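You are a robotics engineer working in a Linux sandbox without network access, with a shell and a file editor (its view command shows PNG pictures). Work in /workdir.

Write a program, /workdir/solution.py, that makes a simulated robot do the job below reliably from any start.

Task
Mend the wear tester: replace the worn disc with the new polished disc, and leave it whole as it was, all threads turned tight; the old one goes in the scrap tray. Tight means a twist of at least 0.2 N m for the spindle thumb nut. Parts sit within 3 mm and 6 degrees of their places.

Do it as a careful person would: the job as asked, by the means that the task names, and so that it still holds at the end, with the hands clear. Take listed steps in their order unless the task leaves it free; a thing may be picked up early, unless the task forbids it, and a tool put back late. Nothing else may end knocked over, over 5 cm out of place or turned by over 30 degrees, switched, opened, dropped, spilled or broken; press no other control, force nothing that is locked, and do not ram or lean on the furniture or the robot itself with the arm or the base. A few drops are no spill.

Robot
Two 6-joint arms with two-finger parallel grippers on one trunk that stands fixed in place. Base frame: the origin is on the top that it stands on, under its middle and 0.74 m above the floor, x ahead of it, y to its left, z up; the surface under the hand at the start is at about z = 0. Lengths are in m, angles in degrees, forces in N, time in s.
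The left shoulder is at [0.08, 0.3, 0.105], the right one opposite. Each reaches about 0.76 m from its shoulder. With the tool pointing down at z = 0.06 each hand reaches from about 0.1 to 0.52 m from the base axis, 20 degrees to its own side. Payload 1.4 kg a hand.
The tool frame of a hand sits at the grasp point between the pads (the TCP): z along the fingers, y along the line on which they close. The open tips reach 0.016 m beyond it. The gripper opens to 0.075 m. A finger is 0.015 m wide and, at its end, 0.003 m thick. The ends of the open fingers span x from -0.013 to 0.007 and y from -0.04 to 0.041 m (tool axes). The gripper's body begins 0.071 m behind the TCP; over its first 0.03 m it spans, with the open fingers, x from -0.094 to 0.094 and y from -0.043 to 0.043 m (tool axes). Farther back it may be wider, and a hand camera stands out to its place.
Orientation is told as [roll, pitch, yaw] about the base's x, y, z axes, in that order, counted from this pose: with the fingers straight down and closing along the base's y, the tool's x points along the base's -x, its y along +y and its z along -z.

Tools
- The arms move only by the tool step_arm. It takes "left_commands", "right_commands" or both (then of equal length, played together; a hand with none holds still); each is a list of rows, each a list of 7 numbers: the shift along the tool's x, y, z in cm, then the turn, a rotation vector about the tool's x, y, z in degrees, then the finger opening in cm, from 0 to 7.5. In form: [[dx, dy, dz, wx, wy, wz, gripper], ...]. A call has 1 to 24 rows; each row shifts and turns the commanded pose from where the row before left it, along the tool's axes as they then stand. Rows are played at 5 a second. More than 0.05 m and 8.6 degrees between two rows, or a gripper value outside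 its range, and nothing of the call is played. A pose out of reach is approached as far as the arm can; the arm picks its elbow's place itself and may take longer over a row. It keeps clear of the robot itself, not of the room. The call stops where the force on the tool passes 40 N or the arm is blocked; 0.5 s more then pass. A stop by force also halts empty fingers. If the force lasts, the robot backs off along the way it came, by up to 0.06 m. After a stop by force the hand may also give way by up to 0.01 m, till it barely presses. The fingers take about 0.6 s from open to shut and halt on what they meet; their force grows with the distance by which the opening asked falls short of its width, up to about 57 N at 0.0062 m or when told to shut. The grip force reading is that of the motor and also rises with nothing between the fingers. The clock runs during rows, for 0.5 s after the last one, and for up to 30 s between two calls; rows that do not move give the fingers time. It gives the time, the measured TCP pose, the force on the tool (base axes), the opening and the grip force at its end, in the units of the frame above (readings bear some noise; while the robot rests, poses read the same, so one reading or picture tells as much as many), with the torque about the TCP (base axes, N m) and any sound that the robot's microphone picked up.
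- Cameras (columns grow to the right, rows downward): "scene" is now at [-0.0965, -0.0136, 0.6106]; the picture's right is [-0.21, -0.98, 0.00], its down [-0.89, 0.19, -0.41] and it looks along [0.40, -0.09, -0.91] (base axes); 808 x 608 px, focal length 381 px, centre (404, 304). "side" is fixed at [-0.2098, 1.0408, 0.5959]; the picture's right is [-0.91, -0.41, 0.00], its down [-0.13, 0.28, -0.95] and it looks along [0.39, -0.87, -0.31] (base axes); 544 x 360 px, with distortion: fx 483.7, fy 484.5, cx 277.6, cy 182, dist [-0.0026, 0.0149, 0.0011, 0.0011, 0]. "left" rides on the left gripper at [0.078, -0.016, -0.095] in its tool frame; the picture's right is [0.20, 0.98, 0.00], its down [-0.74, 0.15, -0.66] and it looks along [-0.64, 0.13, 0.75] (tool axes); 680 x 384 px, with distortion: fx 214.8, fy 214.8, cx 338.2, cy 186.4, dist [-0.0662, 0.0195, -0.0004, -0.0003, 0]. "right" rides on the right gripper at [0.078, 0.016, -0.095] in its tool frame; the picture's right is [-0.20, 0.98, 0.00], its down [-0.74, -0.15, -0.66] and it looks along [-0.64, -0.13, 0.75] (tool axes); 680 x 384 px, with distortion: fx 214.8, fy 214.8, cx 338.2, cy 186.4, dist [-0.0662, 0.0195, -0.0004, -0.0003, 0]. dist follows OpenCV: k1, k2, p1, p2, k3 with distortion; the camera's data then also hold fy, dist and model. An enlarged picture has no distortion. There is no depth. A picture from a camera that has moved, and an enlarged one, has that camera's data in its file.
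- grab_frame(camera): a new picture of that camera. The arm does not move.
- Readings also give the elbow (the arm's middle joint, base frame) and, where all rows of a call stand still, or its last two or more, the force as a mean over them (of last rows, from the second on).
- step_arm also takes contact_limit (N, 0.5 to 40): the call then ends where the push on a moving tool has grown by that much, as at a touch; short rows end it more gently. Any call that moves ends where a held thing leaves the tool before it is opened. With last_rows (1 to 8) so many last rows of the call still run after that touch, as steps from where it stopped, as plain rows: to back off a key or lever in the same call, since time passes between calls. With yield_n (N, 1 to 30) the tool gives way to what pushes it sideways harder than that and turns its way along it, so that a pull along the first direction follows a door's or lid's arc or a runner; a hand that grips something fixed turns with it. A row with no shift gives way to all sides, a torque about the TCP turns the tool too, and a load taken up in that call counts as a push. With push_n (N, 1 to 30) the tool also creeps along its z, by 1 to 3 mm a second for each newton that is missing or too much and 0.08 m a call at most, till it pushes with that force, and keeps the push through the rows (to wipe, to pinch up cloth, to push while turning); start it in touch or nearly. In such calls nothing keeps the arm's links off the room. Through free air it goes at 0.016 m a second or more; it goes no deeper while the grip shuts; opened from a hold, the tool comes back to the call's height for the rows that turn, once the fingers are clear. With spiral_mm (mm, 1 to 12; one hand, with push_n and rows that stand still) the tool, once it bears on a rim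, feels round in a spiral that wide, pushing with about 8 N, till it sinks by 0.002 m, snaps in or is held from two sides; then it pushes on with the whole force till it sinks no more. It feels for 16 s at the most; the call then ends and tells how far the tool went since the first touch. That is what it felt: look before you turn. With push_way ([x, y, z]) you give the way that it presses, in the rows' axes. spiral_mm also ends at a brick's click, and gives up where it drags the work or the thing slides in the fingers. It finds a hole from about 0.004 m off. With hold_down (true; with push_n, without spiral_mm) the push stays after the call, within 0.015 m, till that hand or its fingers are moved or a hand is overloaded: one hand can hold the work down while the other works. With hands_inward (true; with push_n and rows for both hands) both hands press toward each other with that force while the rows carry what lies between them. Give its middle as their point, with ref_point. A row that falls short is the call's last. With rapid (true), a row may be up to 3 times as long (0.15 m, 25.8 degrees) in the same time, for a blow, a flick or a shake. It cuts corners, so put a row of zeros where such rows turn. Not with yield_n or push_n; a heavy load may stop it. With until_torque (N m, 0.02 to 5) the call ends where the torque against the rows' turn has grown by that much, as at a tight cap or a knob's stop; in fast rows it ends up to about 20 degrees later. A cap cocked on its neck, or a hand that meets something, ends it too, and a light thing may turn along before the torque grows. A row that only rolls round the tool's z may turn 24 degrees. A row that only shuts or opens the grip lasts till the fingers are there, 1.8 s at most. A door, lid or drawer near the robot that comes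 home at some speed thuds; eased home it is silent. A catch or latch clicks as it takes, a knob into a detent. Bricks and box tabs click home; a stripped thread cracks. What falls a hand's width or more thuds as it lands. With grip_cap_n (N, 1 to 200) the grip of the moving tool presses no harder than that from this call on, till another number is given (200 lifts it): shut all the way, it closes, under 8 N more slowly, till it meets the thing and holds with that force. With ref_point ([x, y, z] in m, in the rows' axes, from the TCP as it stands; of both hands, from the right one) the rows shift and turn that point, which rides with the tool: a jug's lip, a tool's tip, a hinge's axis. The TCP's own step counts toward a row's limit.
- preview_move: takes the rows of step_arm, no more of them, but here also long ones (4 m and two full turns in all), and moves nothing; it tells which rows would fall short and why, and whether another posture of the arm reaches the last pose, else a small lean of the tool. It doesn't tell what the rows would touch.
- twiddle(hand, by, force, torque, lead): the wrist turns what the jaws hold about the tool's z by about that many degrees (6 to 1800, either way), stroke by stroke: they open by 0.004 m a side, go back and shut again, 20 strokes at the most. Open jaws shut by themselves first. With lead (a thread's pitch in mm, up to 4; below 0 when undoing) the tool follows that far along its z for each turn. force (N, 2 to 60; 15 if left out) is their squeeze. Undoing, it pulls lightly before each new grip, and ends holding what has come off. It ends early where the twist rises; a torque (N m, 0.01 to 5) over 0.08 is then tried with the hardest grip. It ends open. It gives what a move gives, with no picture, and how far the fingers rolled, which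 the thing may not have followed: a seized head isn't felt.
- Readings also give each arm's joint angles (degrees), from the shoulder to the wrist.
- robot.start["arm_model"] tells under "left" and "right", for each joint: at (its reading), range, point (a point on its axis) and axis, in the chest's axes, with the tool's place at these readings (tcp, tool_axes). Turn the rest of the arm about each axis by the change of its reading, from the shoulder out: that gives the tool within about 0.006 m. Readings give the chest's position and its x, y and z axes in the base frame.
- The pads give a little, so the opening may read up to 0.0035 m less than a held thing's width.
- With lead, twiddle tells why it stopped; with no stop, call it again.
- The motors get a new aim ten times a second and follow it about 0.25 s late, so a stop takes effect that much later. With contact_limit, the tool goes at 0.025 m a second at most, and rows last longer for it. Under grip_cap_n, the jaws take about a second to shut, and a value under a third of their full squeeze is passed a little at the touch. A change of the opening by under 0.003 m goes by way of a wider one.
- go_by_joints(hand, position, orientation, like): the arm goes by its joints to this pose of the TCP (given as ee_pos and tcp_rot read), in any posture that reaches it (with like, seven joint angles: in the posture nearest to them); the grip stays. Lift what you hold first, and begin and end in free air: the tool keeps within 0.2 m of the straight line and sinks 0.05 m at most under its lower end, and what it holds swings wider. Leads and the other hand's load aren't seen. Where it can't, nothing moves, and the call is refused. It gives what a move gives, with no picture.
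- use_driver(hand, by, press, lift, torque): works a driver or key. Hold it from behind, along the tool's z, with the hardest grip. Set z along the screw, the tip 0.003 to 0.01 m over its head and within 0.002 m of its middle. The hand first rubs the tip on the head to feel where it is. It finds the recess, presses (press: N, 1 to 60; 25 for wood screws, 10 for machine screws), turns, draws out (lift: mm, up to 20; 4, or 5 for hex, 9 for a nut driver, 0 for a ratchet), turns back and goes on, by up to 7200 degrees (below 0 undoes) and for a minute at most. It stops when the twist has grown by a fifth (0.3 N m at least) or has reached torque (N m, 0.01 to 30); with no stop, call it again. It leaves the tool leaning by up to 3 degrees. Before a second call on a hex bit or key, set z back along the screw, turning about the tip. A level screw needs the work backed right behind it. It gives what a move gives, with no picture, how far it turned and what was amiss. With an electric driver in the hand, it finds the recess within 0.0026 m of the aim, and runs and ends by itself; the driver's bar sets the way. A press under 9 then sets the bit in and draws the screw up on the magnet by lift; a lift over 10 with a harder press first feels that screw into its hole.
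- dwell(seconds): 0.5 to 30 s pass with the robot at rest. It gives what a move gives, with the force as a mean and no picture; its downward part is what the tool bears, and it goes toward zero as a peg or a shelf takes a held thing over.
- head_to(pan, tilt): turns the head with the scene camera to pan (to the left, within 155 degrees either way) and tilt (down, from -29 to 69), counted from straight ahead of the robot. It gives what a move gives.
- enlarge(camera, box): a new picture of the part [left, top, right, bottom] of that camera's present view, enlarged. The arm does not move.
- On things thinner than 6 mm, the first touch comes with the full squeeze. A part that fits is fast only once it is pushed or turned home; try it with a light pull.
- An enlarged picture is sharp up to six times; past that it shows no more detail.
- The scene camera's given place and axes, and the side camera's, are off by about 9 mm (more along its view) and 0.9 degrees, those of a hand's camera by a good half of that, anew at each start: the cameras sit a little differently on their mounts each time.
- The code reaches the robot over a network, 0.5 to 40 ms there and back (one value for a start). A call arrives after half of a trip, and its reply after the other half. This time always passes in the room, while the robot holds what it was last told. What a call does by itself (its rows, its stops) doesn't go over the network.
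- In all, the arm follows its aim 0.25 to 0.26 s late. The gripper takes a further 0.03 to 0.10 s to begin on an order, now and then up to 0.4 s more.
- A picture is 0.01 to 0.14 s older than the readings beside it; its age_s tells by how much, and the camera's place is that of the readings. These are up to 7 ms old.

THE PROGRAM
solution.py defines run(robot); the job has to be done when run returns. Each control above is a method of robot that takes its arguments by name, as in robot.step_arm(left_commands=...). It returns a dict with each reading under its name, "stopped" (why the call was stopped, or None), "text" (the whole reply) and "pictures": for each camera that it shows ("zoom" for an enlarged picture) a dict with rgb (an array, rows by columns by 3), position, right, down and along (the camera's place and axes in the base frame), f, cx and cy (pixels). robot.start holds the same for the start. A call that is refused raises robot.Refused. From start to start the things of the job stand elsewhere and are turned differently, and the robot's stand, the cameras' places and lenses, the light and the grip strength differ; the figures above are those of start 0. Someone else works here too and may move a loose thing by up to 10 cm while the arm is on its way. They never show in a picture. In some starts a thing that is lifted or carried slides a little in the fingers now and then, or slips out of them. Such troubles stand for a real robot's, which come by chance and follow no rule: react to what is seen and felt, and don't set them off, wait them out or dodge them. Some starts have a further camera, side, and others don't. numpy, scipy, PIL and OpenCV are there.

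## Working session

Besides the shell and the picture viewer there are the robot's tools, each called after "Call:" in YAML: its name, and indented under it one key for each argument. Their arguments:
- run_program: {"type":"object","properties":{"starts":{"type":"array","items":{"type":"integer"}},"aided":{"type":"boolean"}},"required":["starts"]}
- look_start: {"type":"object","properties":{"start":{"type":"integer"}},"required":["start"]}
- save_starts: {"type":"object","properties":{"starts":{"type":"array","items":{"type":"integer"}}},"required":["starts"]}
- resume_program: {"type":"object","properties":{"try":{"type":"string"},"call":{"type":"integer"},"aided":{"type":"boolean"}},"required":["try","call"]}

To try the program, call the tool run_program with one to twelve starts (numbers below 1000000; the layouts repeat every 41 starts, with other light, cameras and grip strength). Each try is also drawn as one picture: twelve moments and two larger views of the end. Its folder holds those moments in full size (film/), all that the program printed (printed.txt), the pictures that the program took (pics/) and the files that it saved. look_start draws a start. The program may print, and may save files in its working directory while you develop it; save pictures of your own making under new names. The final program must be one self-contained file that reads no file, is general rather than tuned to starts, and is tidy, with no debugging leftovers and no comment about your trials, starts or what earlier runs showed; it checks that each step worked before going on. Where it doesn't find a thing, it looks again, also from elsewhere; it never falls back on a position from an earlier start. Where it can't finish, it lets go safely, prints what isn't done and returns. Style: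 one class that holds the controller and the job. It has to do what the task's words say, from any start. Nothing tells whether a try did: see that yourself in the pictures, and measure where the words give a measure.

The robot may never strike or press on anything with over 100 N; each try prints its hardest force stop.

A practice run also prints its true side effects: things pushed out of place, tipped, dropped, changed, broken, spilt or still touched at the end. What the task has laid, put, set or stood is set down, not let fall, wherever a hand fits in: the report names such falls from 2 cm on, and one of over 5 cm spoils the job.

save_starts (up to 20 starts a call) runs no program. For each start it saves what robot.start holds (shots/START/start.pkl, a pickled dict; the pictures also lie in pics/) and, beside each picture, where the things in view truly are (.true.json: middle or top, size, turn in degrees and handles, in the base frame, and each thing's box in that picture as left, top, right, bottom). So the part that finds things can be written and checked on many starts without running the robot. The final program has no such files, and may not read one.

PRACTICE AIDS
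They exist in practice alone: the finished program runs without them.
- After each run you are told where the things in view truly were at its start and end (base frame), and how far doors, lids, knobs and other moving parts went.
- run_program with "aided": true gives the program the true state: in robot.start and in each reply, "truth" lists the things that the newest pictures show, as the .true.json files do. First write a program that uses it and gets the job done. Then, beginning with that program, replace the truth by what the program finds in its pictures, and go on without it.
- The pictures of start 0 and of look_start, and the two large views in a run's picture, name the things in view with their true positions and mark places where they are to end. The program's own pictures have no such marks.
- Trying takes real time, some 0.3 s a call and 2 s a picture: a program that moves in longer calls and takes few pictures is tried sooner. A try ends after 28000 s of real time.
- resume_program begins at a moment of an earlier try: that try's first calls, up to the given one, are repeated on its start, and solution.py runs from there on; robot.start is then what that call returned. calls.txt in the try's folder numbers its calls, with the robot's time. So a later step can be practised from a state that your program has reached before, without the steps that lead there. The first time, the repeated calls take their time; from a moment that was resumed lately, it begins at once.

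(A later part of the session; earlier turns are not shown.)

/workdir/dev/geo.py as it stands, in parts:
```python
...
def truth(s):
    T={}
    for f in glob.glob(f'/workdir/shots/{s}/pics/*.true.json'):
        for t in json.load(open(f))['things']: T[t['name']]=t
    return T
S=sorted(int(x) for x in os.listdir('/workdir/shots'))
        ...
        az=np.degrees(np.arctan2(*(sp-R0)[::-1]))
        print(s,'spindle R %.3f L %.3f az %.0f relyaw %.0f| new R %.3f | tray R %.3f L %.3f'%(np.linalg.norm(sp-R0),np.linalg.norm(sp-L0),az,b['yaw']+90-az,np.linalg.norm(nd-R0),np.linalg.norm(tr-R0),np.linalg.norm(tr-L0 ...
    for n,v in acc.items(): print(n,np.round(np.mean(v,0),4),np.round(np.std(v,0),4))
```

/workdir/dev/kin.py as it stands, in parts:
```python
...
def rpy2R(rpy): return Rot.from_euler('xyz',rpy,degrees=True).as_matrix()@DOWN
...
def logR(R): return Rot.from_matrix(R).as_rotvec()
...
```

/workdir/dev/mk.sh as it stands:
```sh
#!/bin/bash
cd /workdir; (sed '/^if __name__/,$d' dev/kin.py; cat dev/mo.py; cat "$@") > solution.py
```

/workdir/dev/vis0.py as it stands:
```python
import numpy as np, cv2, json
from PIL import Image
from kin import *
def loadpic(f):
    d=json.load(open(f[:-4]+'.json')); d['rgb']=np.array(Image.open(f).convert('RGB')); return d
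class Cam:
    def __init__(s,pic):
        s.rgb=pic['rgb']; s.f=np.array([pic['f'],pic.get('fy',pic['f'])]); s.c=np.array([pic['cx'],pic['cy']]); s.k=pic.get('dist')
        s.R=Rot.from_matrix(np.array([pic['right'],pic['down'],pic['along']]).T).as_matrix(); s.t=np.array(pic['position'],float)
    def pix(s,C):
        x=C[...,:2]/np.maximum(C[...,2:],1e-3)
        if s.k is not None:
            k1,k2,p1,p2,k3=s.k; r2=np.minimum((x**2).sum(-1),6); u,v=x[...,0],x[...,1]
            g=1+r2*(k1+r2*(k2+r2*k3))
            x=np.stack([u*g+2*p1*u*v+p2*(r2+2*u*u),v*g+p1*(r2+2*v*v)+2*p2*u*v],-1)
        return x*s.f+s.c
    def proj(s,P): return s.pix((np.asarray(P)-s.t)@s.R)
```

View /workdir/dev/m.png

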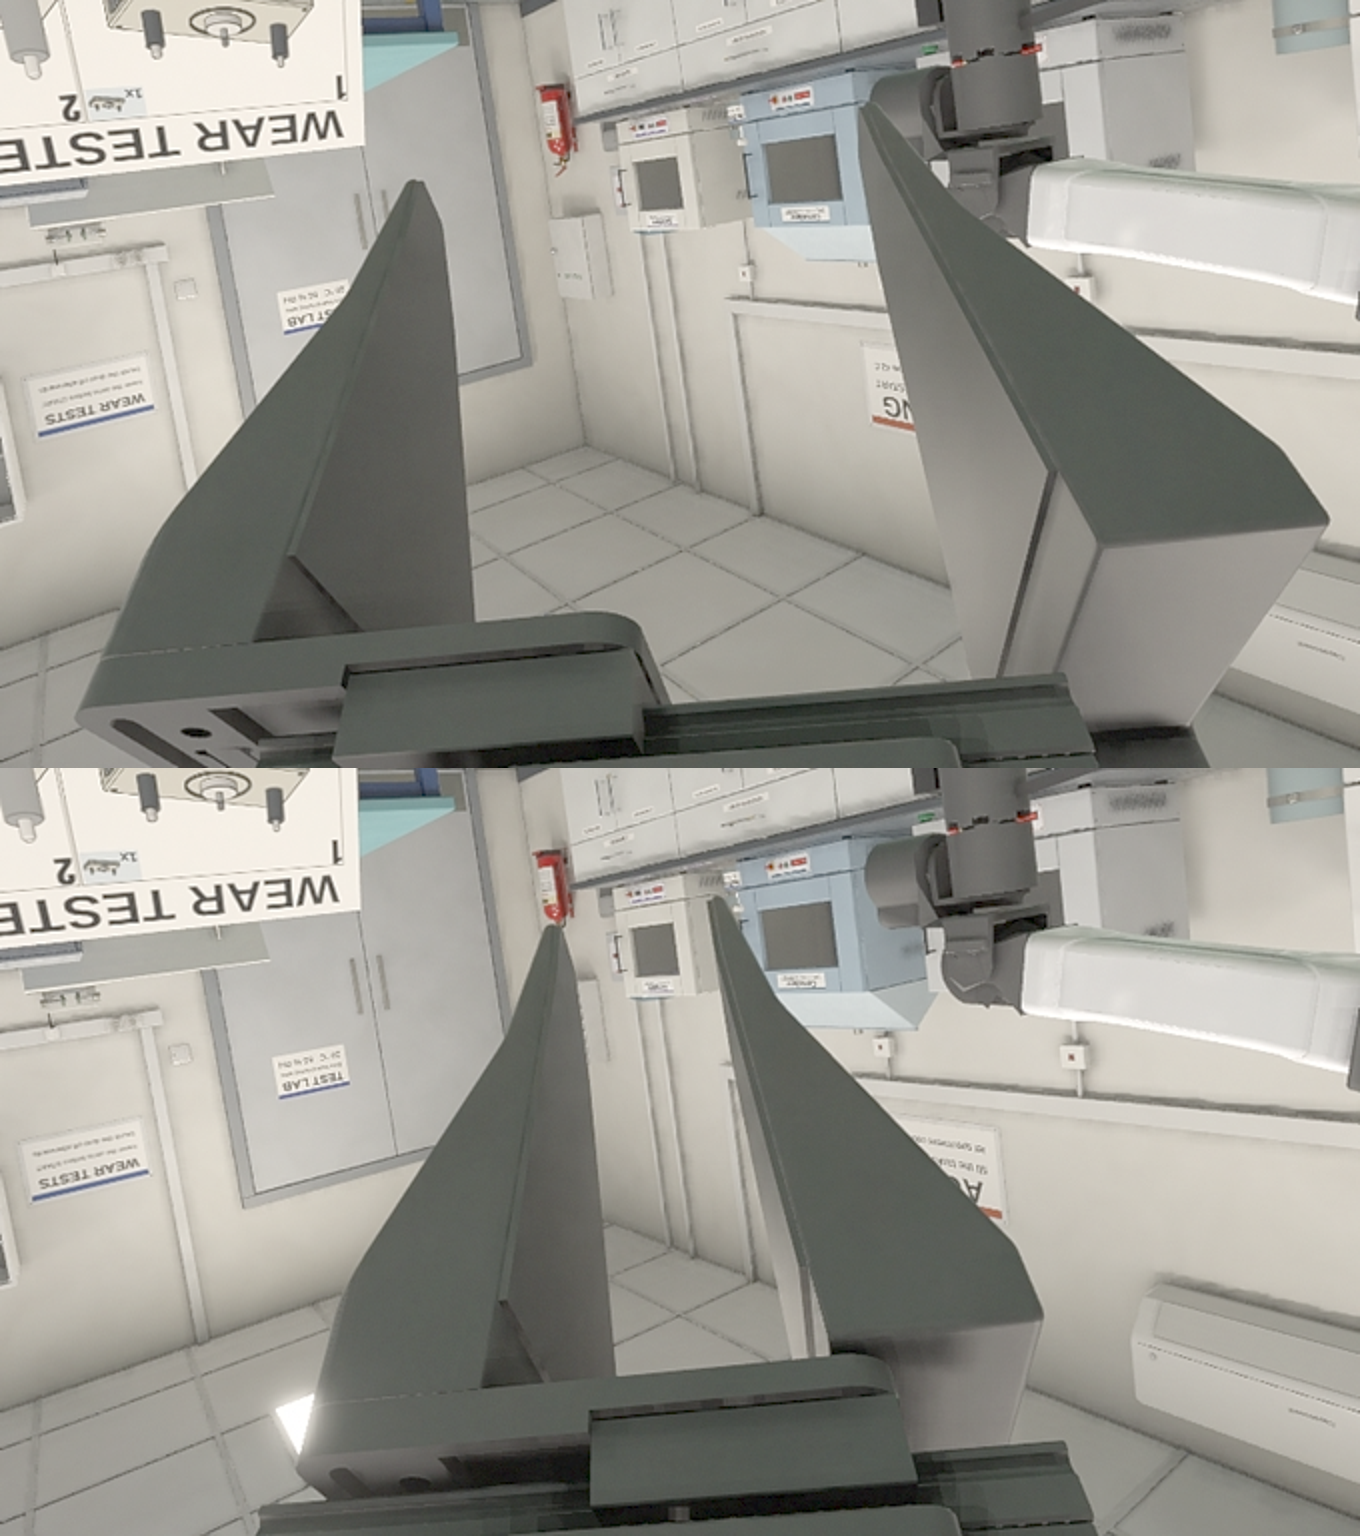

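```bash
cd /workdir/dev; cat > fing0.py <<'E'
from vis0 import *
import pickle
from scipy.optimize import least_squares
L=pickle.load(open('/workdir/runs/006_start8/log.pkl','rb'))
Z=[l for l in L if l['tag']=='g' and l['box']]
def cam(l):
    c=Cam(l['pic']); p=np.array(l['read']['right_ee_pos']); R=rpy2R(l['read']['right_tcp_rot'])
    c.R=R.T@c.R; c.t=R.T@(c.t-p); return c,l['read']['right_finger_gap']
a,ga=cam(Z[0]); b,gb=cam(Z[2]); print(a.t,a.R.T,ga,gb)
O=dict(tipin=[(422,181),(862,103),(557,926),(711,896)],tipout=[(408,182),(876,103),(544,927),(723,896)],tipfar=[(440,222),(859,150),(574,967),None],
bend=[(346,288),(958,208),(503,1037),(779,998)],sh=[(161,528),(1280,447),(362,1259),(1013,1245)],root=[(103,656),(1329,520),(313,1405),(1043,1315)],
rootin=[(254,642),(1101,547),(484,1386),(828,1341)],pad=[(295,555),(1050,472),(507,1300),(802,1268)],low=[(77,720),None,(298,1468),None],
barend=[(636,622),None,(886,1366),None],barlow=[(345,688),None,(591,1422),None])
def res(x):
    d=x[:3]; r=list(d/0.003*[10,1,10])
    for i,(k,o) in enumerate(O.items()):
        P=x[3+3*i:6+3*i]
        for (c,g,sg,dy),uv in zip([(a,ga,-1,0),(a,ga,1,0),(b,gb,-1,768),(b,gb,1,768)],o):
            if uv: r+=list(c.proj(np.array([P[0],sg*(g/2+P[1]),P[2]])-d)-(np.array(uv)-[0,dy]+.5)/2+.5)
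    return r
o=least_squares(res,np.r_[0,0,0,np.tile([0,0,0.],len(O))],x_scale=.01)
print(o.x[:3]*1e3,np.abs(o.fun).max())
for i,k in enumerate(O): print(k,np.round(o.x[3+3*i:6+3*i]*1e3,1))
# far pad edge: ray on plane y=-g/2
for uv in [(458,370),(474,620)]:
    dr=a.R@np.r_[((np.array(uv)+.5)/2-.5-a.c)/a.f,1]; t=a.t+o.x[:3]; print(np.round(1e3*(t+dr*(-ga/2-t[1])/dr[1]),1))
for uv in [(915,430),(968,676)]:
    dr=a.R@np.r_[((np.array(uv)+.5)/2-.5-a.c)/a.f,1]; t=a.t+o.x[:3]; print(np.round(1e3*(t+dr*(ga/2-t[1])/dr[1]),1))
E
python3 fing0.py
```

```text
[ 0.07906091  0.01453718 -0.09431592] [[-2.04772030e-01  9.78809512e-01  5.95740494e-04]
 [-7.39389009e-01 -1.54285140e-01 -6.55362486e-01]
 [-6.41383121e-01 -1.34640391e-01  7.55314277e-01]] 0.0748 0.0248
[ 2.10046821e-08 -2.32214618e+00 -7.36775679e-08] 18.676716824774303
tipin [-1.5  0.4 21.7]
tipout [-0.6  2.3 20.3]
tipfar [-9.  -0.7 19.2]
bend [-1.4  7.3 -5. ]
sh [ -8.8  27.6 -39.8]
root [ -3.3  24.8 -54.3]
rootin [ -0.3   4.3 -56. ]
pad [ -1.9   3.4 -46.6]
low [ -3.9  24.6 -61.5]
barend [ -6.1 -34.7 -55.7]
barlow [ -1.6  -6.2 -61. ]
[-28.6 -37.4   1.4]
[-51.2 -37.4 -32.5]
[-41.5  37.4 -13.2]
[-60.1  37.4 -43.6]
```

```bash
cd /workdir/dev; cat > fing1.py <<'E'
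from vis0 import *
import pickle
from geo import S
ims=[]
for s in S[:16]:
    d=pickle.load(open(f'/workdir/shots/{s}/start.pkl','rb'))
    h='right'
    c=Cam(d['pictures'][h]); p=np.array(d[h+'_ee_pos']); R=rpy2R(d[h+'_tcp_rot'])
    c.R=R.T@c.R; c.t=R.T@(c.t-p)
    if s==0: R0=c.R
    print(s,np.round(c.t*1e3,1),np.round(np.degrees(logR(c.R@R0.T)),2),c.c,c.f,c.k)
    im=c.rgb.copy()
    for sg in(-1,1):
        u=c.proj([0.002,sg*.0375,.016]); cv2.circle(im,tuple(int(round(x)) for x in u),2,(255,0,0),-1)
    ims.append(im[120:220,230:450])
Image.fromarray(np.vstack([np.hstack(ims[i*4:i*4+4]) for i in range(4)])).resize((1760,800)).save('m.png')
E
python3 fing1.py
```

```text
0 [ 76.4  15.1 -93.7] [0. 0. 0.] [338.2 186.4] [214.8 214.8] [-0.0662  0.0195 -0.0004 -0.0003  0.    ]
1 [ 76.6  16.8 -94.2] [ 0.06 -0.09  0.14] [338.2 186.4] [214.8 214.8] [-0.0662  0.0195 -0.0004 -0.0003  0.    ]
2 [ 77.5  14.6 -93.8] [ 0.09 -0.03  0.07] [338.2 186.4] [214.8 214.8] [-0.0662  0.0195 -0.0004 -0.0003  0.    ]
3 [ 76.4  16.8 -93.7] [ 0.2  -0.06  0.11] [338.2 186.4] [214.8 214.8] [-0.0662  0.0195 -0.0004 -0.0003  0.    ]
4 [ 76.2  16.1 -94. ] [ 0.02 -0.04 -0.04] [338.2 186.4] [214.8 214.8] [-0.0662  0.0195 -0.0004 -0.0003  0.    ]
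5 [ 76.8  17.  -94. ] [ 0.13 -0.08  0.12] [338.2 186.4] [214.8 214.8] [-0.0662  0.0195 -0.0004 -0.0003  0.    ]
6 [ 79.4  16.3 -93.9] [-0.06 -0.14  0.13] [338.2 186.4] [214.8 214.8] [-0.0662  0.0195 -0.0004 -0.0003  0.    ]
7 [ 79.2  17.  -93.7] [ 0.02 -0.04  0.02] [338.2 186.4] [214.8 214.8] [-0.0662  0.0195 -0.0004 -0.0003  0.    ]
8 [ 76.9  14.5 -93.8] [0.02 0.02 0.17] [338.2 186.4] [214.8 214.8] [-0.0662  0.0195 -0.0004 -0.0003  0.    ]
9 [ 79.1  16.6 -93.5] [ 0.11 -0.    0.07] [338.2 186.4] [214.8 214.8] [-0.0662  0.0195 -0.0004 -0.0003  0.    ]
10 [ 76.2  15.5 -93.9] [ 0.08 -0.05  0.09] [338.2 186.4] [214.8 214.8] [-0.0662  0.0195 -0.0004 -0.0003  0.    ]
11 [ 76.4  17.3 -93.7] [ 0.01 -0.08  0.24] [338.2 186.4] [214.8 214.8] [-0.0662  0.0195 -0.0004 -0.0003  0.    ]
12 [ 76.7  14.8 -93.9] [0.19 0.06 0.09] [338.2 186.4] [214.8 214.8] [-0.0662  0.0195 -0.0004 -0.0003  0.    ]
13 [ 80.8  18.  -92. ] [-0.01 -0.    0.19] [338.2 186.4] [214.8 214.8] [-0.0662  0.0195 -0.0004 -0.0003  0.    ]
15 [ 79.6  16.5 -94. ] [ 0.14 -0.02  0.12] [338.2 186.4] [214.8 214.8] [-0.0662  0.0195 -0.0004 -0.0003  0.    ]
16 [ 79.   16.  -94.2] [ 0.1  -0.14  0.02] [338.2 186.4] [214.8 214.8] [-0.0662  0.0195 -0.0004 -0.0003  0.    ]
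```

View /workdir/dev/m.png

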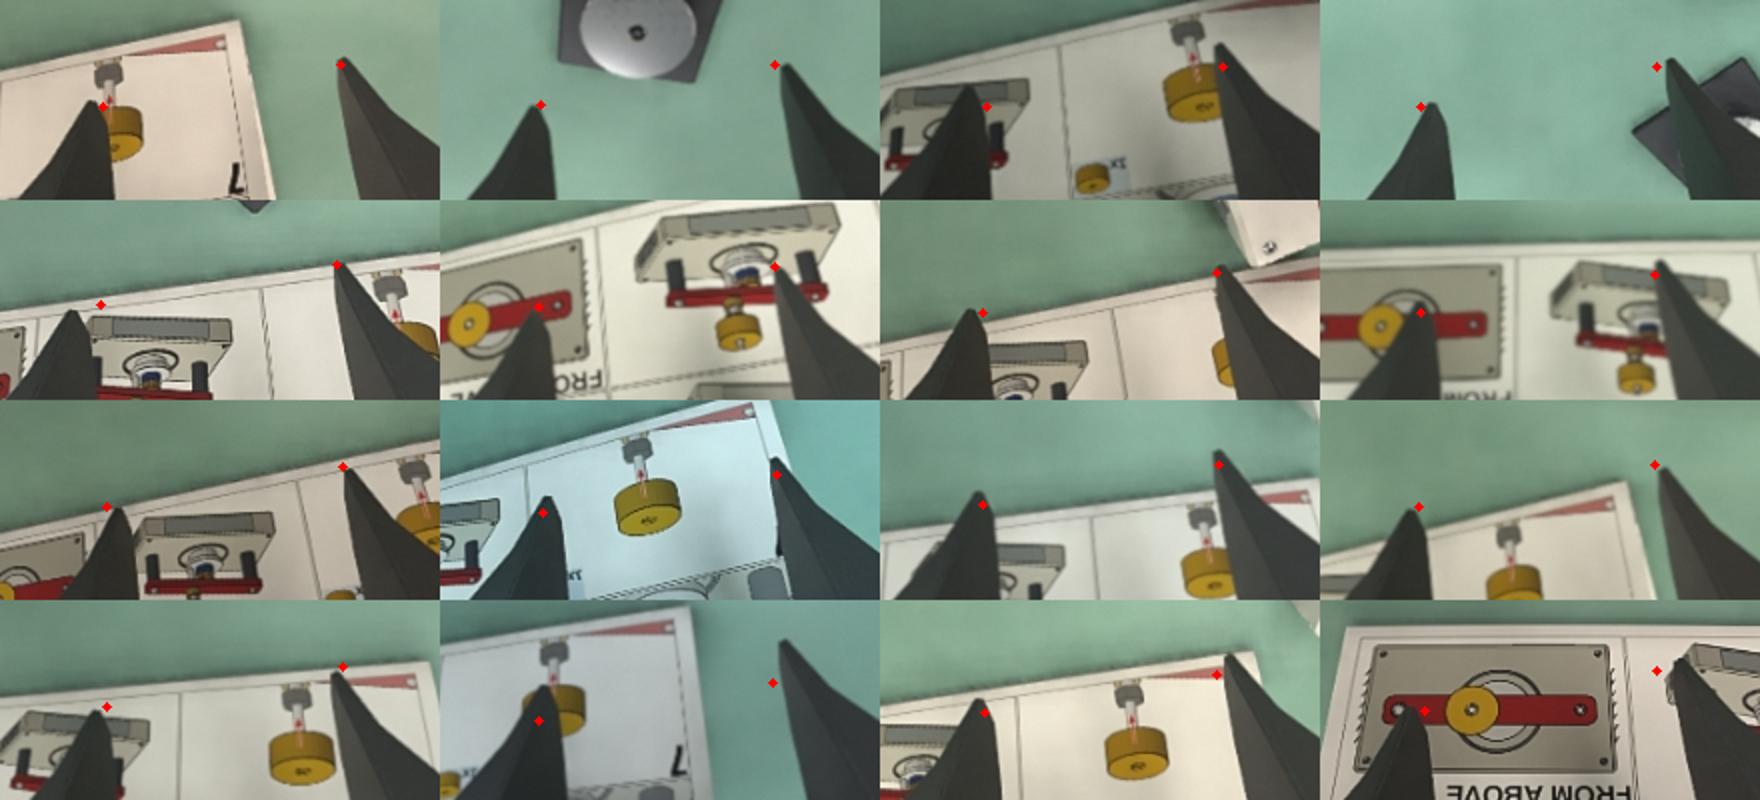

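```bash
cd /workdir/dev; cat > chk.py <<'E'
from vis0 import *
import pickle,sys
for run in sys.argv[1:]:
  for l in pickle.load(open(f'/workdir/runs/{run}/log.pkl','rb')):
    if l['cam']!='right' or l['box']: continue
    c=Cam(l['pic']); p=np.array(l['read']['right_ee_pos']); R=rpy2R(l['read']['right_tcp_rot'])
    print(l['tag'],np.round(R.T@(c.t-p)*1e3,1),np.round(np.degrees(logR(R.T@c.R)),2))
E
python3 chk.py 005_start9 006_start8
```

```text
start [ 79.1  16.7 -93.5] [-29.46 -36.22  96.78]
a [ 78.9  17.6 -94.1] [-29.45 -36.1   96.78]
b [ 78.9  17.3 -93.7] [-29.51 -36.21  96.8 ]
c [ 78.3  17.7 -93.8] [-29.43 -36.18  96.83]
d [ 79.2  17.4 -94.1] [-29.51 -36.2   96.76]
shut [ 78.5  17.7 -94.1] [-29.37 -36.25  96.81]
g [ 79.1  14.5 -94.3] [-29.38 -36.22  96.94]
g [ 79.3  14.6 -94.2] [-29.39 -36.35  96.9 ]
g [ 79.   14.6 -94.3] [-29.39 -36.28  96.89]
g [ 78.9  14.6 -94.3] [-29.35 -36.29  96.91]
```

```bash
cd /workdir/dev; cat > p1_math.py <<'E'
from types import SimpleNamespace as NS

import cv2
import numpy as np
from scipy.ndimage import gaussian_filter1d, maximum_filter
from scipy.spatial import ConvexHull
from scipy.spatial.transform import Rotation

MM = 1e-3
DEG = np.pi / 180
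UP = np.array([0.0, 0.0, 1.0])
FINGERS_DOWN = np.diag([-1.0, 1.0, -1.0, 1.0])


# ---------------------------------------------------------------- poses (4 x 4 matrices)

def shift(x=0.0, y=0.0, z=0.0):
    T = np.eye(4)
    T[:3, 3] = x, y, z
    return T


def turn(x=0.0, y=0.0, z=0.0):
    """Pose from a rotation vector in degrees."""
    return motion([0, 0, 0, x * DEG, y * DEG, z * DEG])


def motion(d):
    """Pose from a shift (m) and a rotation vector (rad)."""
    T = shift(*d[:3])
    T[:3, :3] = cv2.Rodrigues(np.array(d[3:], float))[0]
    return T


def rotvec(T):
    return Rotation.from_matrix(T[:3, :3]).as_rotvec()


def inv(T):
    out = np.eye(4)
    out[:3, :3] = T[:3, :3].T
    out[:3, 3] = -T[:3, :3].T @ T[:3, 3]
    return out


def carry(T, points):
    return np.asarray(points) @ T[:3, :3].T + T[:3, 3]


def at(T, position):
    """The orientation of T at another position."""
    out = T.copy()
    out[:3, 3] = position
    return out


def unit(v):
    return v / np.maximum(np.linalg.norm(v, axis=-1, keepdims=True), 1e-12)


def wrap(angle, period=360.0):
    return (angle + period / 2) % period - period / 2


def yaw_of(T):
    return np.arctan2(T[1, 0], T[0, 0]) / DEG


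def tilt_of(T):
    return np.arccos(np.clip(T[2, 2], -1, 1)) / DEG


def blend(A, B, s):
    """The pose a share s of the way from A to B."""
    T = A @ motion(np.r_[0, 0, 0, s * rotvec(inv(A) @ B)])
    return at(T, A[:3, 3] + s * (B[:3, 3] - A[:3, 3]))

E
cat > p3_vision.py <<'E'

# ---------------------------------------------------------------- fitting shapes to pictures

def make_view(picture, pose=None):
    """A picture with its lens; pose is the camera's (x right, y down, z along the view)."""
    if pose is None:
        axes = np.array([picture['right'], picture['down'], picture['along']]).T
        pose = shift(*picture['position'])
        pose[:3, :3] = Rotation.from_matrix(axes).as_matrix()
    rgb = np.asarray(picture['rgb'], np.float32)
    return NS(rgb=rgb, pose=pose, dist=picture.get('dist'), size=np.array(rgb.shape[1::-1]),
              f=np.array([picture['f'], picture.get('fy', picture['f'])]),
              c=np.array([picture['cx'], picture['cy']]) - 0.5)


def project(view, points):
    local = carry(inv(view.pose), points)
    xy = local[..., :2] / np.maximum(local[..., 2:], MM)
    if view.dist is not None:
        k1, k2, p1, p2, k3 = view.dist
        x, y = xy[..., 0], xy[..., 1]
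        r2 = np.minimum(x * x + y * y, 6.0)
        gain = 1 + r2 * (k1 + r2 * (k2 + r2 * k3))
        xy = np.stack([x * gain + 2 * p1 * x * y + p2 * (r2 + 2 * x * x),
                       y * gain + 2 * p2 * x * y + p1 * (r2 + 2 * y * y)], -1)
    return xy * view.f + view.c


def in_picture(view, pixels, margin=0.0):
    return np.all((pixels >= margin) & (pixels <= view.size - 1 - margin), -1)


def back_project(view, pixels, height):
    """Where the rays through these pixels meet a level plane."""
    xy = (np.asarray(pixels, float).reshape(-1, 2) - view.c) / view.f
    if view.dist is not None:
        xy = cv2.undistortPoints(xy[:, None], np.eye(3), np.array(view.dist, float))[:, 0]
    rays = np.c_[xy, np.ones(len(xy))] @ view.pose[:3, :3].T
    eye = view.pose[:3, 3]
    return eye + rays * ((height - eye[2]) / np.minimum(rays[:, 2], -1e-6))[:, None]


def sample(image, pixels):
    grid = np.asarray(pixels, np.float32).reshape(len(pixels), -1, 2)
    values = cv2.remap(image, grid, None, cv2.INTER_LINEAR, borderMode=cv2.BORDER_REPLICATE)
    return values.reshape(np.shape(pixels)[:-1] + image.shape[2:])


def cast(bodies, eye, points, grow=0.0):
    """For rays from the eye through the points: the first hit (1 = at the point) and its colour."""
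    first = np.full(len(points), np.inf)
    colour = np.full((len(points), 3), np.nan)
    for solids, T in bodies:
        origin = carry(inv(T), eye)
        rays = carry(inv(T), points) - origin
        for solid in solids:
            if solid.planes is None:
                continue
            slope = rays @ solid.planes[:, :3].T
            outside = solid.planes[:, :3] @ origin + solid.planes[:, 3] - grow
            t = -outside / np.where(np.abs(slope) < 1e-12, 1e-12, slope)
            entries = np.where(slope < 0, t, -np.inf)
            enter, leave = entries.max(1), np.where(slope < 0, np.inf, t).min(1)
            hit = (enter < leave) & (enter > 0) & (enter < first)
            facing_up = solid.planes[entries[hit].argmax(1), :3] @ T[2, :3]
            first[hit] = enter[hit]
            colour[hit] = np.outer(0.75 + 0.25 * np.maximum(facing_up, 0), solid.colour)
    return first, colour


def contours(bodies, eye, spacing):
    """Points and tangents along the edges and silhouettes of the bodies."""
    points, tangents = [], []
    for solids, T in bodies:
        origin = carry(inv(T), eye)
        for solid in solids:
            lines = list(solid.lines)
            if solid.barrel is not None:
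                x, y, radius, z0, z1 = solid.barrel
                away = origin[:2] - (x, y)
                spread = np.arccos(min(radius / max(np.linalg.norm(away), 1e-9), 1.0))
                for a in np.arctan2(away[1], away[0]) + np.array([spread, -spread]):
                    rim = (x + radius * np.cos(a), y + radius * np.sin(a))
                    lines.append(np.array([(*rim, z0), (*rim, z1)]))
            for a, b in lines:
                n = max(int(np.linalg.norm(b - a) / spacing + 0.37), 1)
                points.append(carry(T, a + np.outer((np.arange(n) + 0.75) / (n + 0.5), b - a)))
                tangents.append(np.tile(T[:3, :3] @ unit(b - a), (n, 1)))
            for x, y, z, radius in solid.rings:
                n = max(int(2 * np.pi * radius / spacing + 0.37), 12)
                cos, sin = np.cos(np.arange(n) * 2 * np.pi / n), np.sin(np.arange(n) * 2 * np.pi / n)
                points.append(carry(T, np.c_[x + radius * cos, y + radius * sin, np.full(n, z)]))
                tangents.append(np.c_[-sin, cos, 0 * cos] @ T[:3, :3].T)
    return np.vstack(points), np.vstack(tangents)


def visible_edges(view, bodies, others, spacing):
    """Edge points of the bodies that this view shows, with the change of colour across each."""
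    eye = view.pose[:3, 3]
    points, tangents = contours(bodies, eye, spacing)
    ahead = (points - eye) @ view.pose[:3, 2] > 0.02
    index = np.flatnonzero(ahead & in_picture(view, project(view, points), 3))
    index = index[cast(bodies + others, eye, points[index], -0.35 * MM)[0] > 1]
    points, across = points[index], unit(np.cross(tangents[index], points[index] - eye))
    pixels = project(view, points)
    along = unit(project(view, points + 0.1 * MM * tangents[index]) - pixels)
    normal = np.c_[-along[:, 1], along[:, 0]]
    normal *= np.sign(np.sum(normal * (project(view, points + MM * across) - pixels), 1))[:, None]
    (far_a, colour_a), (far_b, colour_b) = (
        cast(bodies + others, eye, points + side * 0.9 * MM * across) for side in (-1, 1))
    clear = (np.minimum(far_a, far_b) - 1) * np.linalg.norm(points - eye, axis=1) > -9 * MM
    change = colour_b - colour_a
    marked = np.linalg.norm(change, axis=1) < 1e-6
    change[marked] = np.nan
    keep = clear & ~(np.linalg.norm(change, axis=1) < 12)
    return NS(index=index[keep], points=points[keep], pixels=pixels[keep], normal=normal[keep],
              along=along[keep], change=unit(change[keep]))


def edge_strength(gradient, change):
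    """How well colour gradients (edge, place, rgb) match the expected changes; 0 to 1."""
    size = np.linalg.norm(gradient, axis=-1)
    signed = np.sum(gradient * change[:, None], -1)
    signed = np.where(signed > 0.45 * size, signed, 0.0)
    strength = np.where(np.isnan(change[:, :1]), 0.6 * size, signed)
    return strength / (strength + 12.0)


def match_edges(view, edges, reach):
    """Pixel offset along each normal to the best picture edge, and that edge's strength."""
    steps = np.arange(-reach - 3, reach + 3.01, 0.5)
    line = edges.pixels[:, None] + steps[:, None] * edges.normal[:, None]
    profile = sum(sample(view.rgb, line + k * edges.along[:, None]) for k in (-1.5, 0, 1.5)) / 3
    strength = edge_strength(2 * gaussian_filter1d(profile, 1.6, axis=1, order=1), edges.change)
    left, mid, right = strength[:, :-2], strength[:, 1:-1], strength[:, 2:]
    peaks = (mid > left) & (mid >= right) & (mid > 0.17) & (np.abs(steps[1:-1]) <= reach)
    merit = peaks * mid * np.exp(-0.5 * (steps[1:-1] / (0.7 * reach)) ** 2)
    rows, best = np.arange(len(merit)), merit.argmax(1)
    a, b, c = left[rows, best], mid[rows, best], right[rows, best]
    fine = np.clip(0.25 * (a - c) / np.minimum(a - 2 * b + c, -1e-9), -0.25, 0.25)
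    return steps[1:-1][best] + fine, np.where(merit[rows, best] > 0, b, 0.0)


def likely_shifts(view, edges, reach, count):
    """The picture shifts, up to reach pixels, at which the expected edges show best."""
    pick = np.linspace(0, len(edges.pixels) - 1, min(len(edges.pixels), 260)).astype(int)
    step = max(reach / 16, 1.0)
    soft = cv2.GaussianBlur(view.rgb, (0, 0), step)
    span = np.arange(-reach, reach + 0.01, step)
    grid = np.stack(np.meshgrid(span, span), -1).reshape(-1, 2)
    spots, reach_out = edges.pixels[pick, None] + grid, step * edges.normal[pick, None]
    gradient = (sample(soft, spots + reach_out) - sample(soft, spots - reach_out)) / 2
    score = edge_strength(gradient, edges.change[pick]).mean(0).reshape(len(span), -1)
    peaks = np.flatnonzero((score == maximum_filter(score, 5)) & (score > 0.75 * score.max()))
    return grid[peaks[np.argsort(-score.ravel()[peaks])][:count]]


def pixel_jacobian(view, points, pivot):
    """Pixels per small motion of the points, the motion given in the pivot's frame."""
    base = project(view, points)
    moved = [carry(pivot @ motion(1e-5 * e) @ inv(pivot), points) for e in np.eye(6)]
    return np.stack([(project(view, m) - base) / 1e-5 for m in moved], -1)


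def fit_shapes(views, bodies, others, pivot, sigma, search, spacing=2.5 * MM):
    """Moves the bodies as one until their edges lie on those in the views.

    sigma is the expected error (3 shifts, 3 turns in the pivot's frame) and search the farthest
    that an edge may be off (m). Gives the motion, the share of edges found and their number.
    """
    prior = np.diag(1 / np.square(sigma))

    def moved(d):
        D = pivot @ motion(d) @ inv(pivot)
        return D, [(solids, D @ T) for solids, T in bodies]

    def refine(d, reaches):
        for reach in reaches:
            D, now = moved(d)
            rows, offsets, strengths = [np.zeros((0, 6))], [[]], [[]]
            for view in views:
                edges = visible_edges(view, now, others, spacing)
                if len(edges.points):
                    scale = max(view.f[0] / np.median(np.linalg.norm(edges.points - view.pose[:3, 3], axis=1))
                                * 0.55 * MM, 1.0)
                    offset, strength = match_edges(view, edges, reach * scale)
                    J = pixel_jacobian(view, edges.points, at(pivot, carry(D, pivot[:3, 3])))
                    rows.append(np.einsum('ni,nij->nj', edges.normal, J) / np.sqrt(scale))
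                    offsets.append(offset / np.sqrt(scale))
                    strengths.append(strength)
            J, offset, strength = np.vstack(rows), np.concatenate(offsets), np.concatenate(strengths)
            step = np.zeros(6)
            for width in np.array([1.6, 1.2, 0.9, 0.7, 0.7]) * reach:
                weight = strength * np.maximum(1 - ((offset - J @ step) / width) ** 2, 0) ** 2
                information = J.T @ (weight[:, None] * J) + prior
                step = np.linalg.solve(information, J.T @ (weight * offset) - prior @ d)
            d = np.r_[d[:3] + step[:3], rotvec(motion(step) @ motion(d))]
        good = (strength > 0) & (np.abs(offset - J @ step) < 1.0)
        return NS(d=d, motion=moved(d)[0], count=int(good.sum()), share=good.sum() / max(len(good), 1),
                  merit=weight.sum() / (len(good) + 20), spread=np.sqrt(np.diag(np.linalg.inv(information))))

    view = views[0]
    edges = visible_edges(view, bodies, others, spacing)
    starts = [np.zeros(6)]
    if len(edges.points) >= 8:
        reach = search * view.f[0] / np.median(np.linalg.norm(edges.points - view.pose[:3, 3], axis=1))
        if reach > 4:
            J = pixel_jacobian(view, edges.points, pivot)
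            gain = np.linalg.solve(np.einsum('nij,nik->jk', J, J) / len(J) + prior, J.mean(0).T)
            starts = [gain @ s for s in likely_shifts(view, edges, reach, 3)] or starts
    best = max((refine(d, (7, 5, 3.5)) for d in starts), key=lambda found: found.merit)
    return refine(best.d, (3, 2.5, 2))

E
cat > p2_shapes.py <<'E'

# ---------------------------------------------------------------- shapes (given in mm)

GREEN, WHITE, RED = (135, 170, 145), (230, 226, 216), (200, 38, 46)
YELLOW, BLUE, BRASS = (232, 190, 35), (32, 52, 140), (175, 135, 50)
DARK, BROWN, METAL = (62, 62, 66), (135, 100, 80), (np.nan,) * 3


def solid(corners, colour, lines=(), rings=(), barrel=None):
    """A convex body with those of its edges that are looked for; with no corners, only marks."""
    corners = np.array(corners, float) * MM
    planes = np.unique(ConvexHull(corners).equations.round(7), axis=0) if len(corners) else None
    return NS(corners=corners, planes=planes, colour=np.array(colour, float),
              lines=[np.array(line, float) * MM for line in lines],
              rings=[np.array(ring, float) * MM for ring in rings],
              barrel=None if barrel is None else np.array(barrel, float) * MM)


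def cylinder(radius, z0, z1, colour, x=0.0, edges='top foot side'):
    angles = np.arange(32) * np.pi / 16
    corners = [(x + radius * np.cos(a), radius * np.sin(a), z) for a in angles for z in (z0, z1)]
    rings = [(x, 0, z, radius) for name, z in (('foot', z0), ('top', z1)) if name in edges]
    return solid(corners, colour, rings=rings, barrel=(x, 0, radius, z0, z1) if 'side' in edges else None)


def block(x0, x1, y0, y1, z0, z1, colour, corner=0.0, edges='top foot'):
    """An upright box whose corners are cut by the given length."""
    c = corner
    sides = [((x0 + c, y0), (x1 - c, y0)), ((x1, y0 + c), (x1, y1 - c)),
             ((x1 - c, y1), (x0 + c, y1)), ((x0, y1 - c), (x0, y0 + c))]
    lines = [[(*a, z), (*b, z)] for name, z in (('foot', z0), ('top', z1)) if name in edges for a, b in sides]
    return solid([(*p, z) for side in sides for p in side for z in (z0, z1)], colour, lines)

E
cat > load.py <<'E'
import os
_d=os.path.dirname(os.path.abspath(__file__))
for _f in ('p1_math.py','p2_shapes.py','p3_vision.py'): exec(open(_d+'/'+_f).read())
import pickle,json
from PIL import Image
def rd(read,h='right'):
    T=shift(*read[h+'_ee_pos']); T[:3,:3]=Rotation.from_euler('xyz',read[h+'_tcp_rot'],degrees=True).as_matrix(); return T@FINGERS_DOWN
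def loadpic(f):
    d=json.load(open(f[:-4]+'.json')); d['rgb']=np.array(Image.open(f).convert('RGB')); return d
def overlay(view,bodies,others=[],k=2,spacing=1.5*MM,crop=None):
    im=cv2.resize(view.rgb.astype('uint8'),None,fx=k,fy=k,interpolation=cv2.INTER_CUBIC)
    e=visible_edges(view,bodies,others,spacing)
    if len(e.pixels):
      o,s=match_edges(view,e,3)
      for p,oo,ss in zip(e.pixels,o,s):
        u=((p+.5)*k-.5).round().astype(int)
        cv2.circle(im,tuple(map(int,u)),1,(0,255,0) if ss>0 and abs(oo)<1 else (255,0,255),-1)
    return im
def save(ims,cols=2,f='/workdir/dev/m.png',scale=1):
    h=max(i.shape[0] for i in ims);w=max(i.shape[1] for i in ims)
    W=np.zeros((h*((len(ims)+cols-1)//cols),w*cols,3),'uint8')
    for k,i in enumerate(ims): W[k//cols*h:k//cols*h+i.shape[0],k%cols*w:k%cols*w+i.shape[1]]=i
    if scale!=1: W=cv2.resize(W,None,fx=scale,fy=scale,interpolation=cv2.INTER_AREA)
    Image.fromarray(W).save(f)
def fmt(T): return '%s mm %s deg'%(np.round(T[:3,3]*1e3,1),np.round(rotvec(T)/DEG,2))
E
cat > t1.py <<'E'
from load import *
from geo import truth
import time
G=dict(x0=-98,x1=118,y0=-62,y1=57,zt=40,pr=10.5,ring=41,bz=105,bush=9,cz=123,hub=20,pinr=5,bx0=-86,bx1=102,by=14,wr=24,dr=29,war=14,nr=13.3)
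def tester(G):
    g=NS(**G)
    return [block(g.x0,g.x1,g.y0,g.y1,0,g.zt,WHITE,3),cylinder(g.pr,g.zt,93,DARK,-72,'foot side'),cylinder(g.pr,g.zt,93,DARK,88,'foot side'),
     cylinder(g.hub,g.zt,58,METAL,edges=''),cylinder(g.dr,58,66,BROWN),cylinder(g.war,66,74,BLUE),cylinder(g.nr,74,89,BRASS,edges='side'),
     block(g.bx0,g.bx1,-g.by,g.by,93,g.bz,RED,6),cylinder(g.bush,g.bz,117,BRASS,23,'foot side'),cylinder(11.5,g.cz,136,DARK,23,''),cylinder(g.wr,136,160,YELLOW,23),cylinder(g.pinr,66,123,METAL,23,'')]
TABLE=[block(-2000,2000,-2000,2000,-20,0,GREEN,edges='')]
def fingers(gap):
    out=[]
    for s in(-1,1):
        V=lambda L:[(x,s*(gap*500+y),z) for x,y,z in L]
        out+=[solid(V([(4,-1,18),(4,4,18),(-12,-1,18),(-12,4,18),(4,-1,-8),(4,9,-8),(-30,-1,-8),(-30,9,-8)]),DARK),
              solid(V([(4,-1,-8),(4,9,-8),(-30,-1,-8),(-30,9,-8),(3,28,-45),(3,28,-65),(3,-1,-65),(-70,-1,-65),(-70,28,-65)]),DARK)]
    return out+[block(-90,5,-45,45,-100,-58,DARK,edges='')]
if __name__=='__main__':
  ims=[]
  for f,s in (('003_start0/pics/001_zoom.png',0),('004_start3/pics/008_zoom.png',3)):
    v=make_view(loadpic('/workdir/runs/'+f)); t=truth(s)['worn disc']; W=shift(*t['centre'][:2])@turn(z=t['yaw'])
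    t0=time.time(); r=fit_shapes([v],[(tester(G),W),(TABLE,W)],[],W,[.015,.015,.015,.02,.02,.02],.025); print(time.time()-t0,r.share,r.count,r.d*[1e3,1e3,1e3,57,57,57])
    ims.append(overlay(v,[(tester(G),r.motion@W),(TABLE,r.motion@W)],k=1))
  for l in pickle.load(open('/workdir/runs/005_start9/log.pkl','rb')):
    if l['tag'] in('start','shut'): continue
    v=make_view(l['pic']); t=l['T']['worn disc']; W=shift(*t['centre'][:2])@turn(z=t['yaw']); H=rd(l['read']); o=[(fingers(l['read']['right_finger_gap']),H)]
    t0=time.time(); r=fit_shapes([v],[(tester(G),W),(TABLE,W)],o,H,[.008,.008,.008,.06,.06,.06],.025); print(l['tag'],round(time.time()-t0,2),round(r.share,2),r.count,np.round(r.d*[1e3,1e3,1e3,57,57,57],1))
    ims.append(overlay(v,[(tester(G),r.motion@W),(TABLE,r.motion@W)],o,k=1))
  save(ims[:2]+ims[-4:])
E
python3 t1.py
```

```text
0.1667919158935547 0.5329815303430079 404 [-1.40287936e-01 -1.13184137e+01  5.99374872e+00 -5.90529215e-02
  8.03233585e-03  1.08470110e-01]
0.14955997467041016 0.5407894736842105 411 [-10.86486776   3.59529992   9.99638564   0.91337213  -0.01397474
   0.14599132]
a 0.16 0.76 616 [-7.1 -8.7 14.2  0.6  3.2  0.7]
b 0.13 0.76 394 [-4.5 -9.6 14.7  0.7  2.2  1. ]
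c 0.14 0.59 366 [ 0.4 -6.2  7.1  0.8  1.5  0.8]
c 0.13 0.55 259 [-1.  -5.3  6.   1.   2.3  0.7]
d 0.16 0.61 515 [-1.5 -7.4 15.2  0.7  0.9  0.9]
d 0.15 0.42 288 [ 3.5 -5.5  8.2  1.3  0.5  1.1]
```

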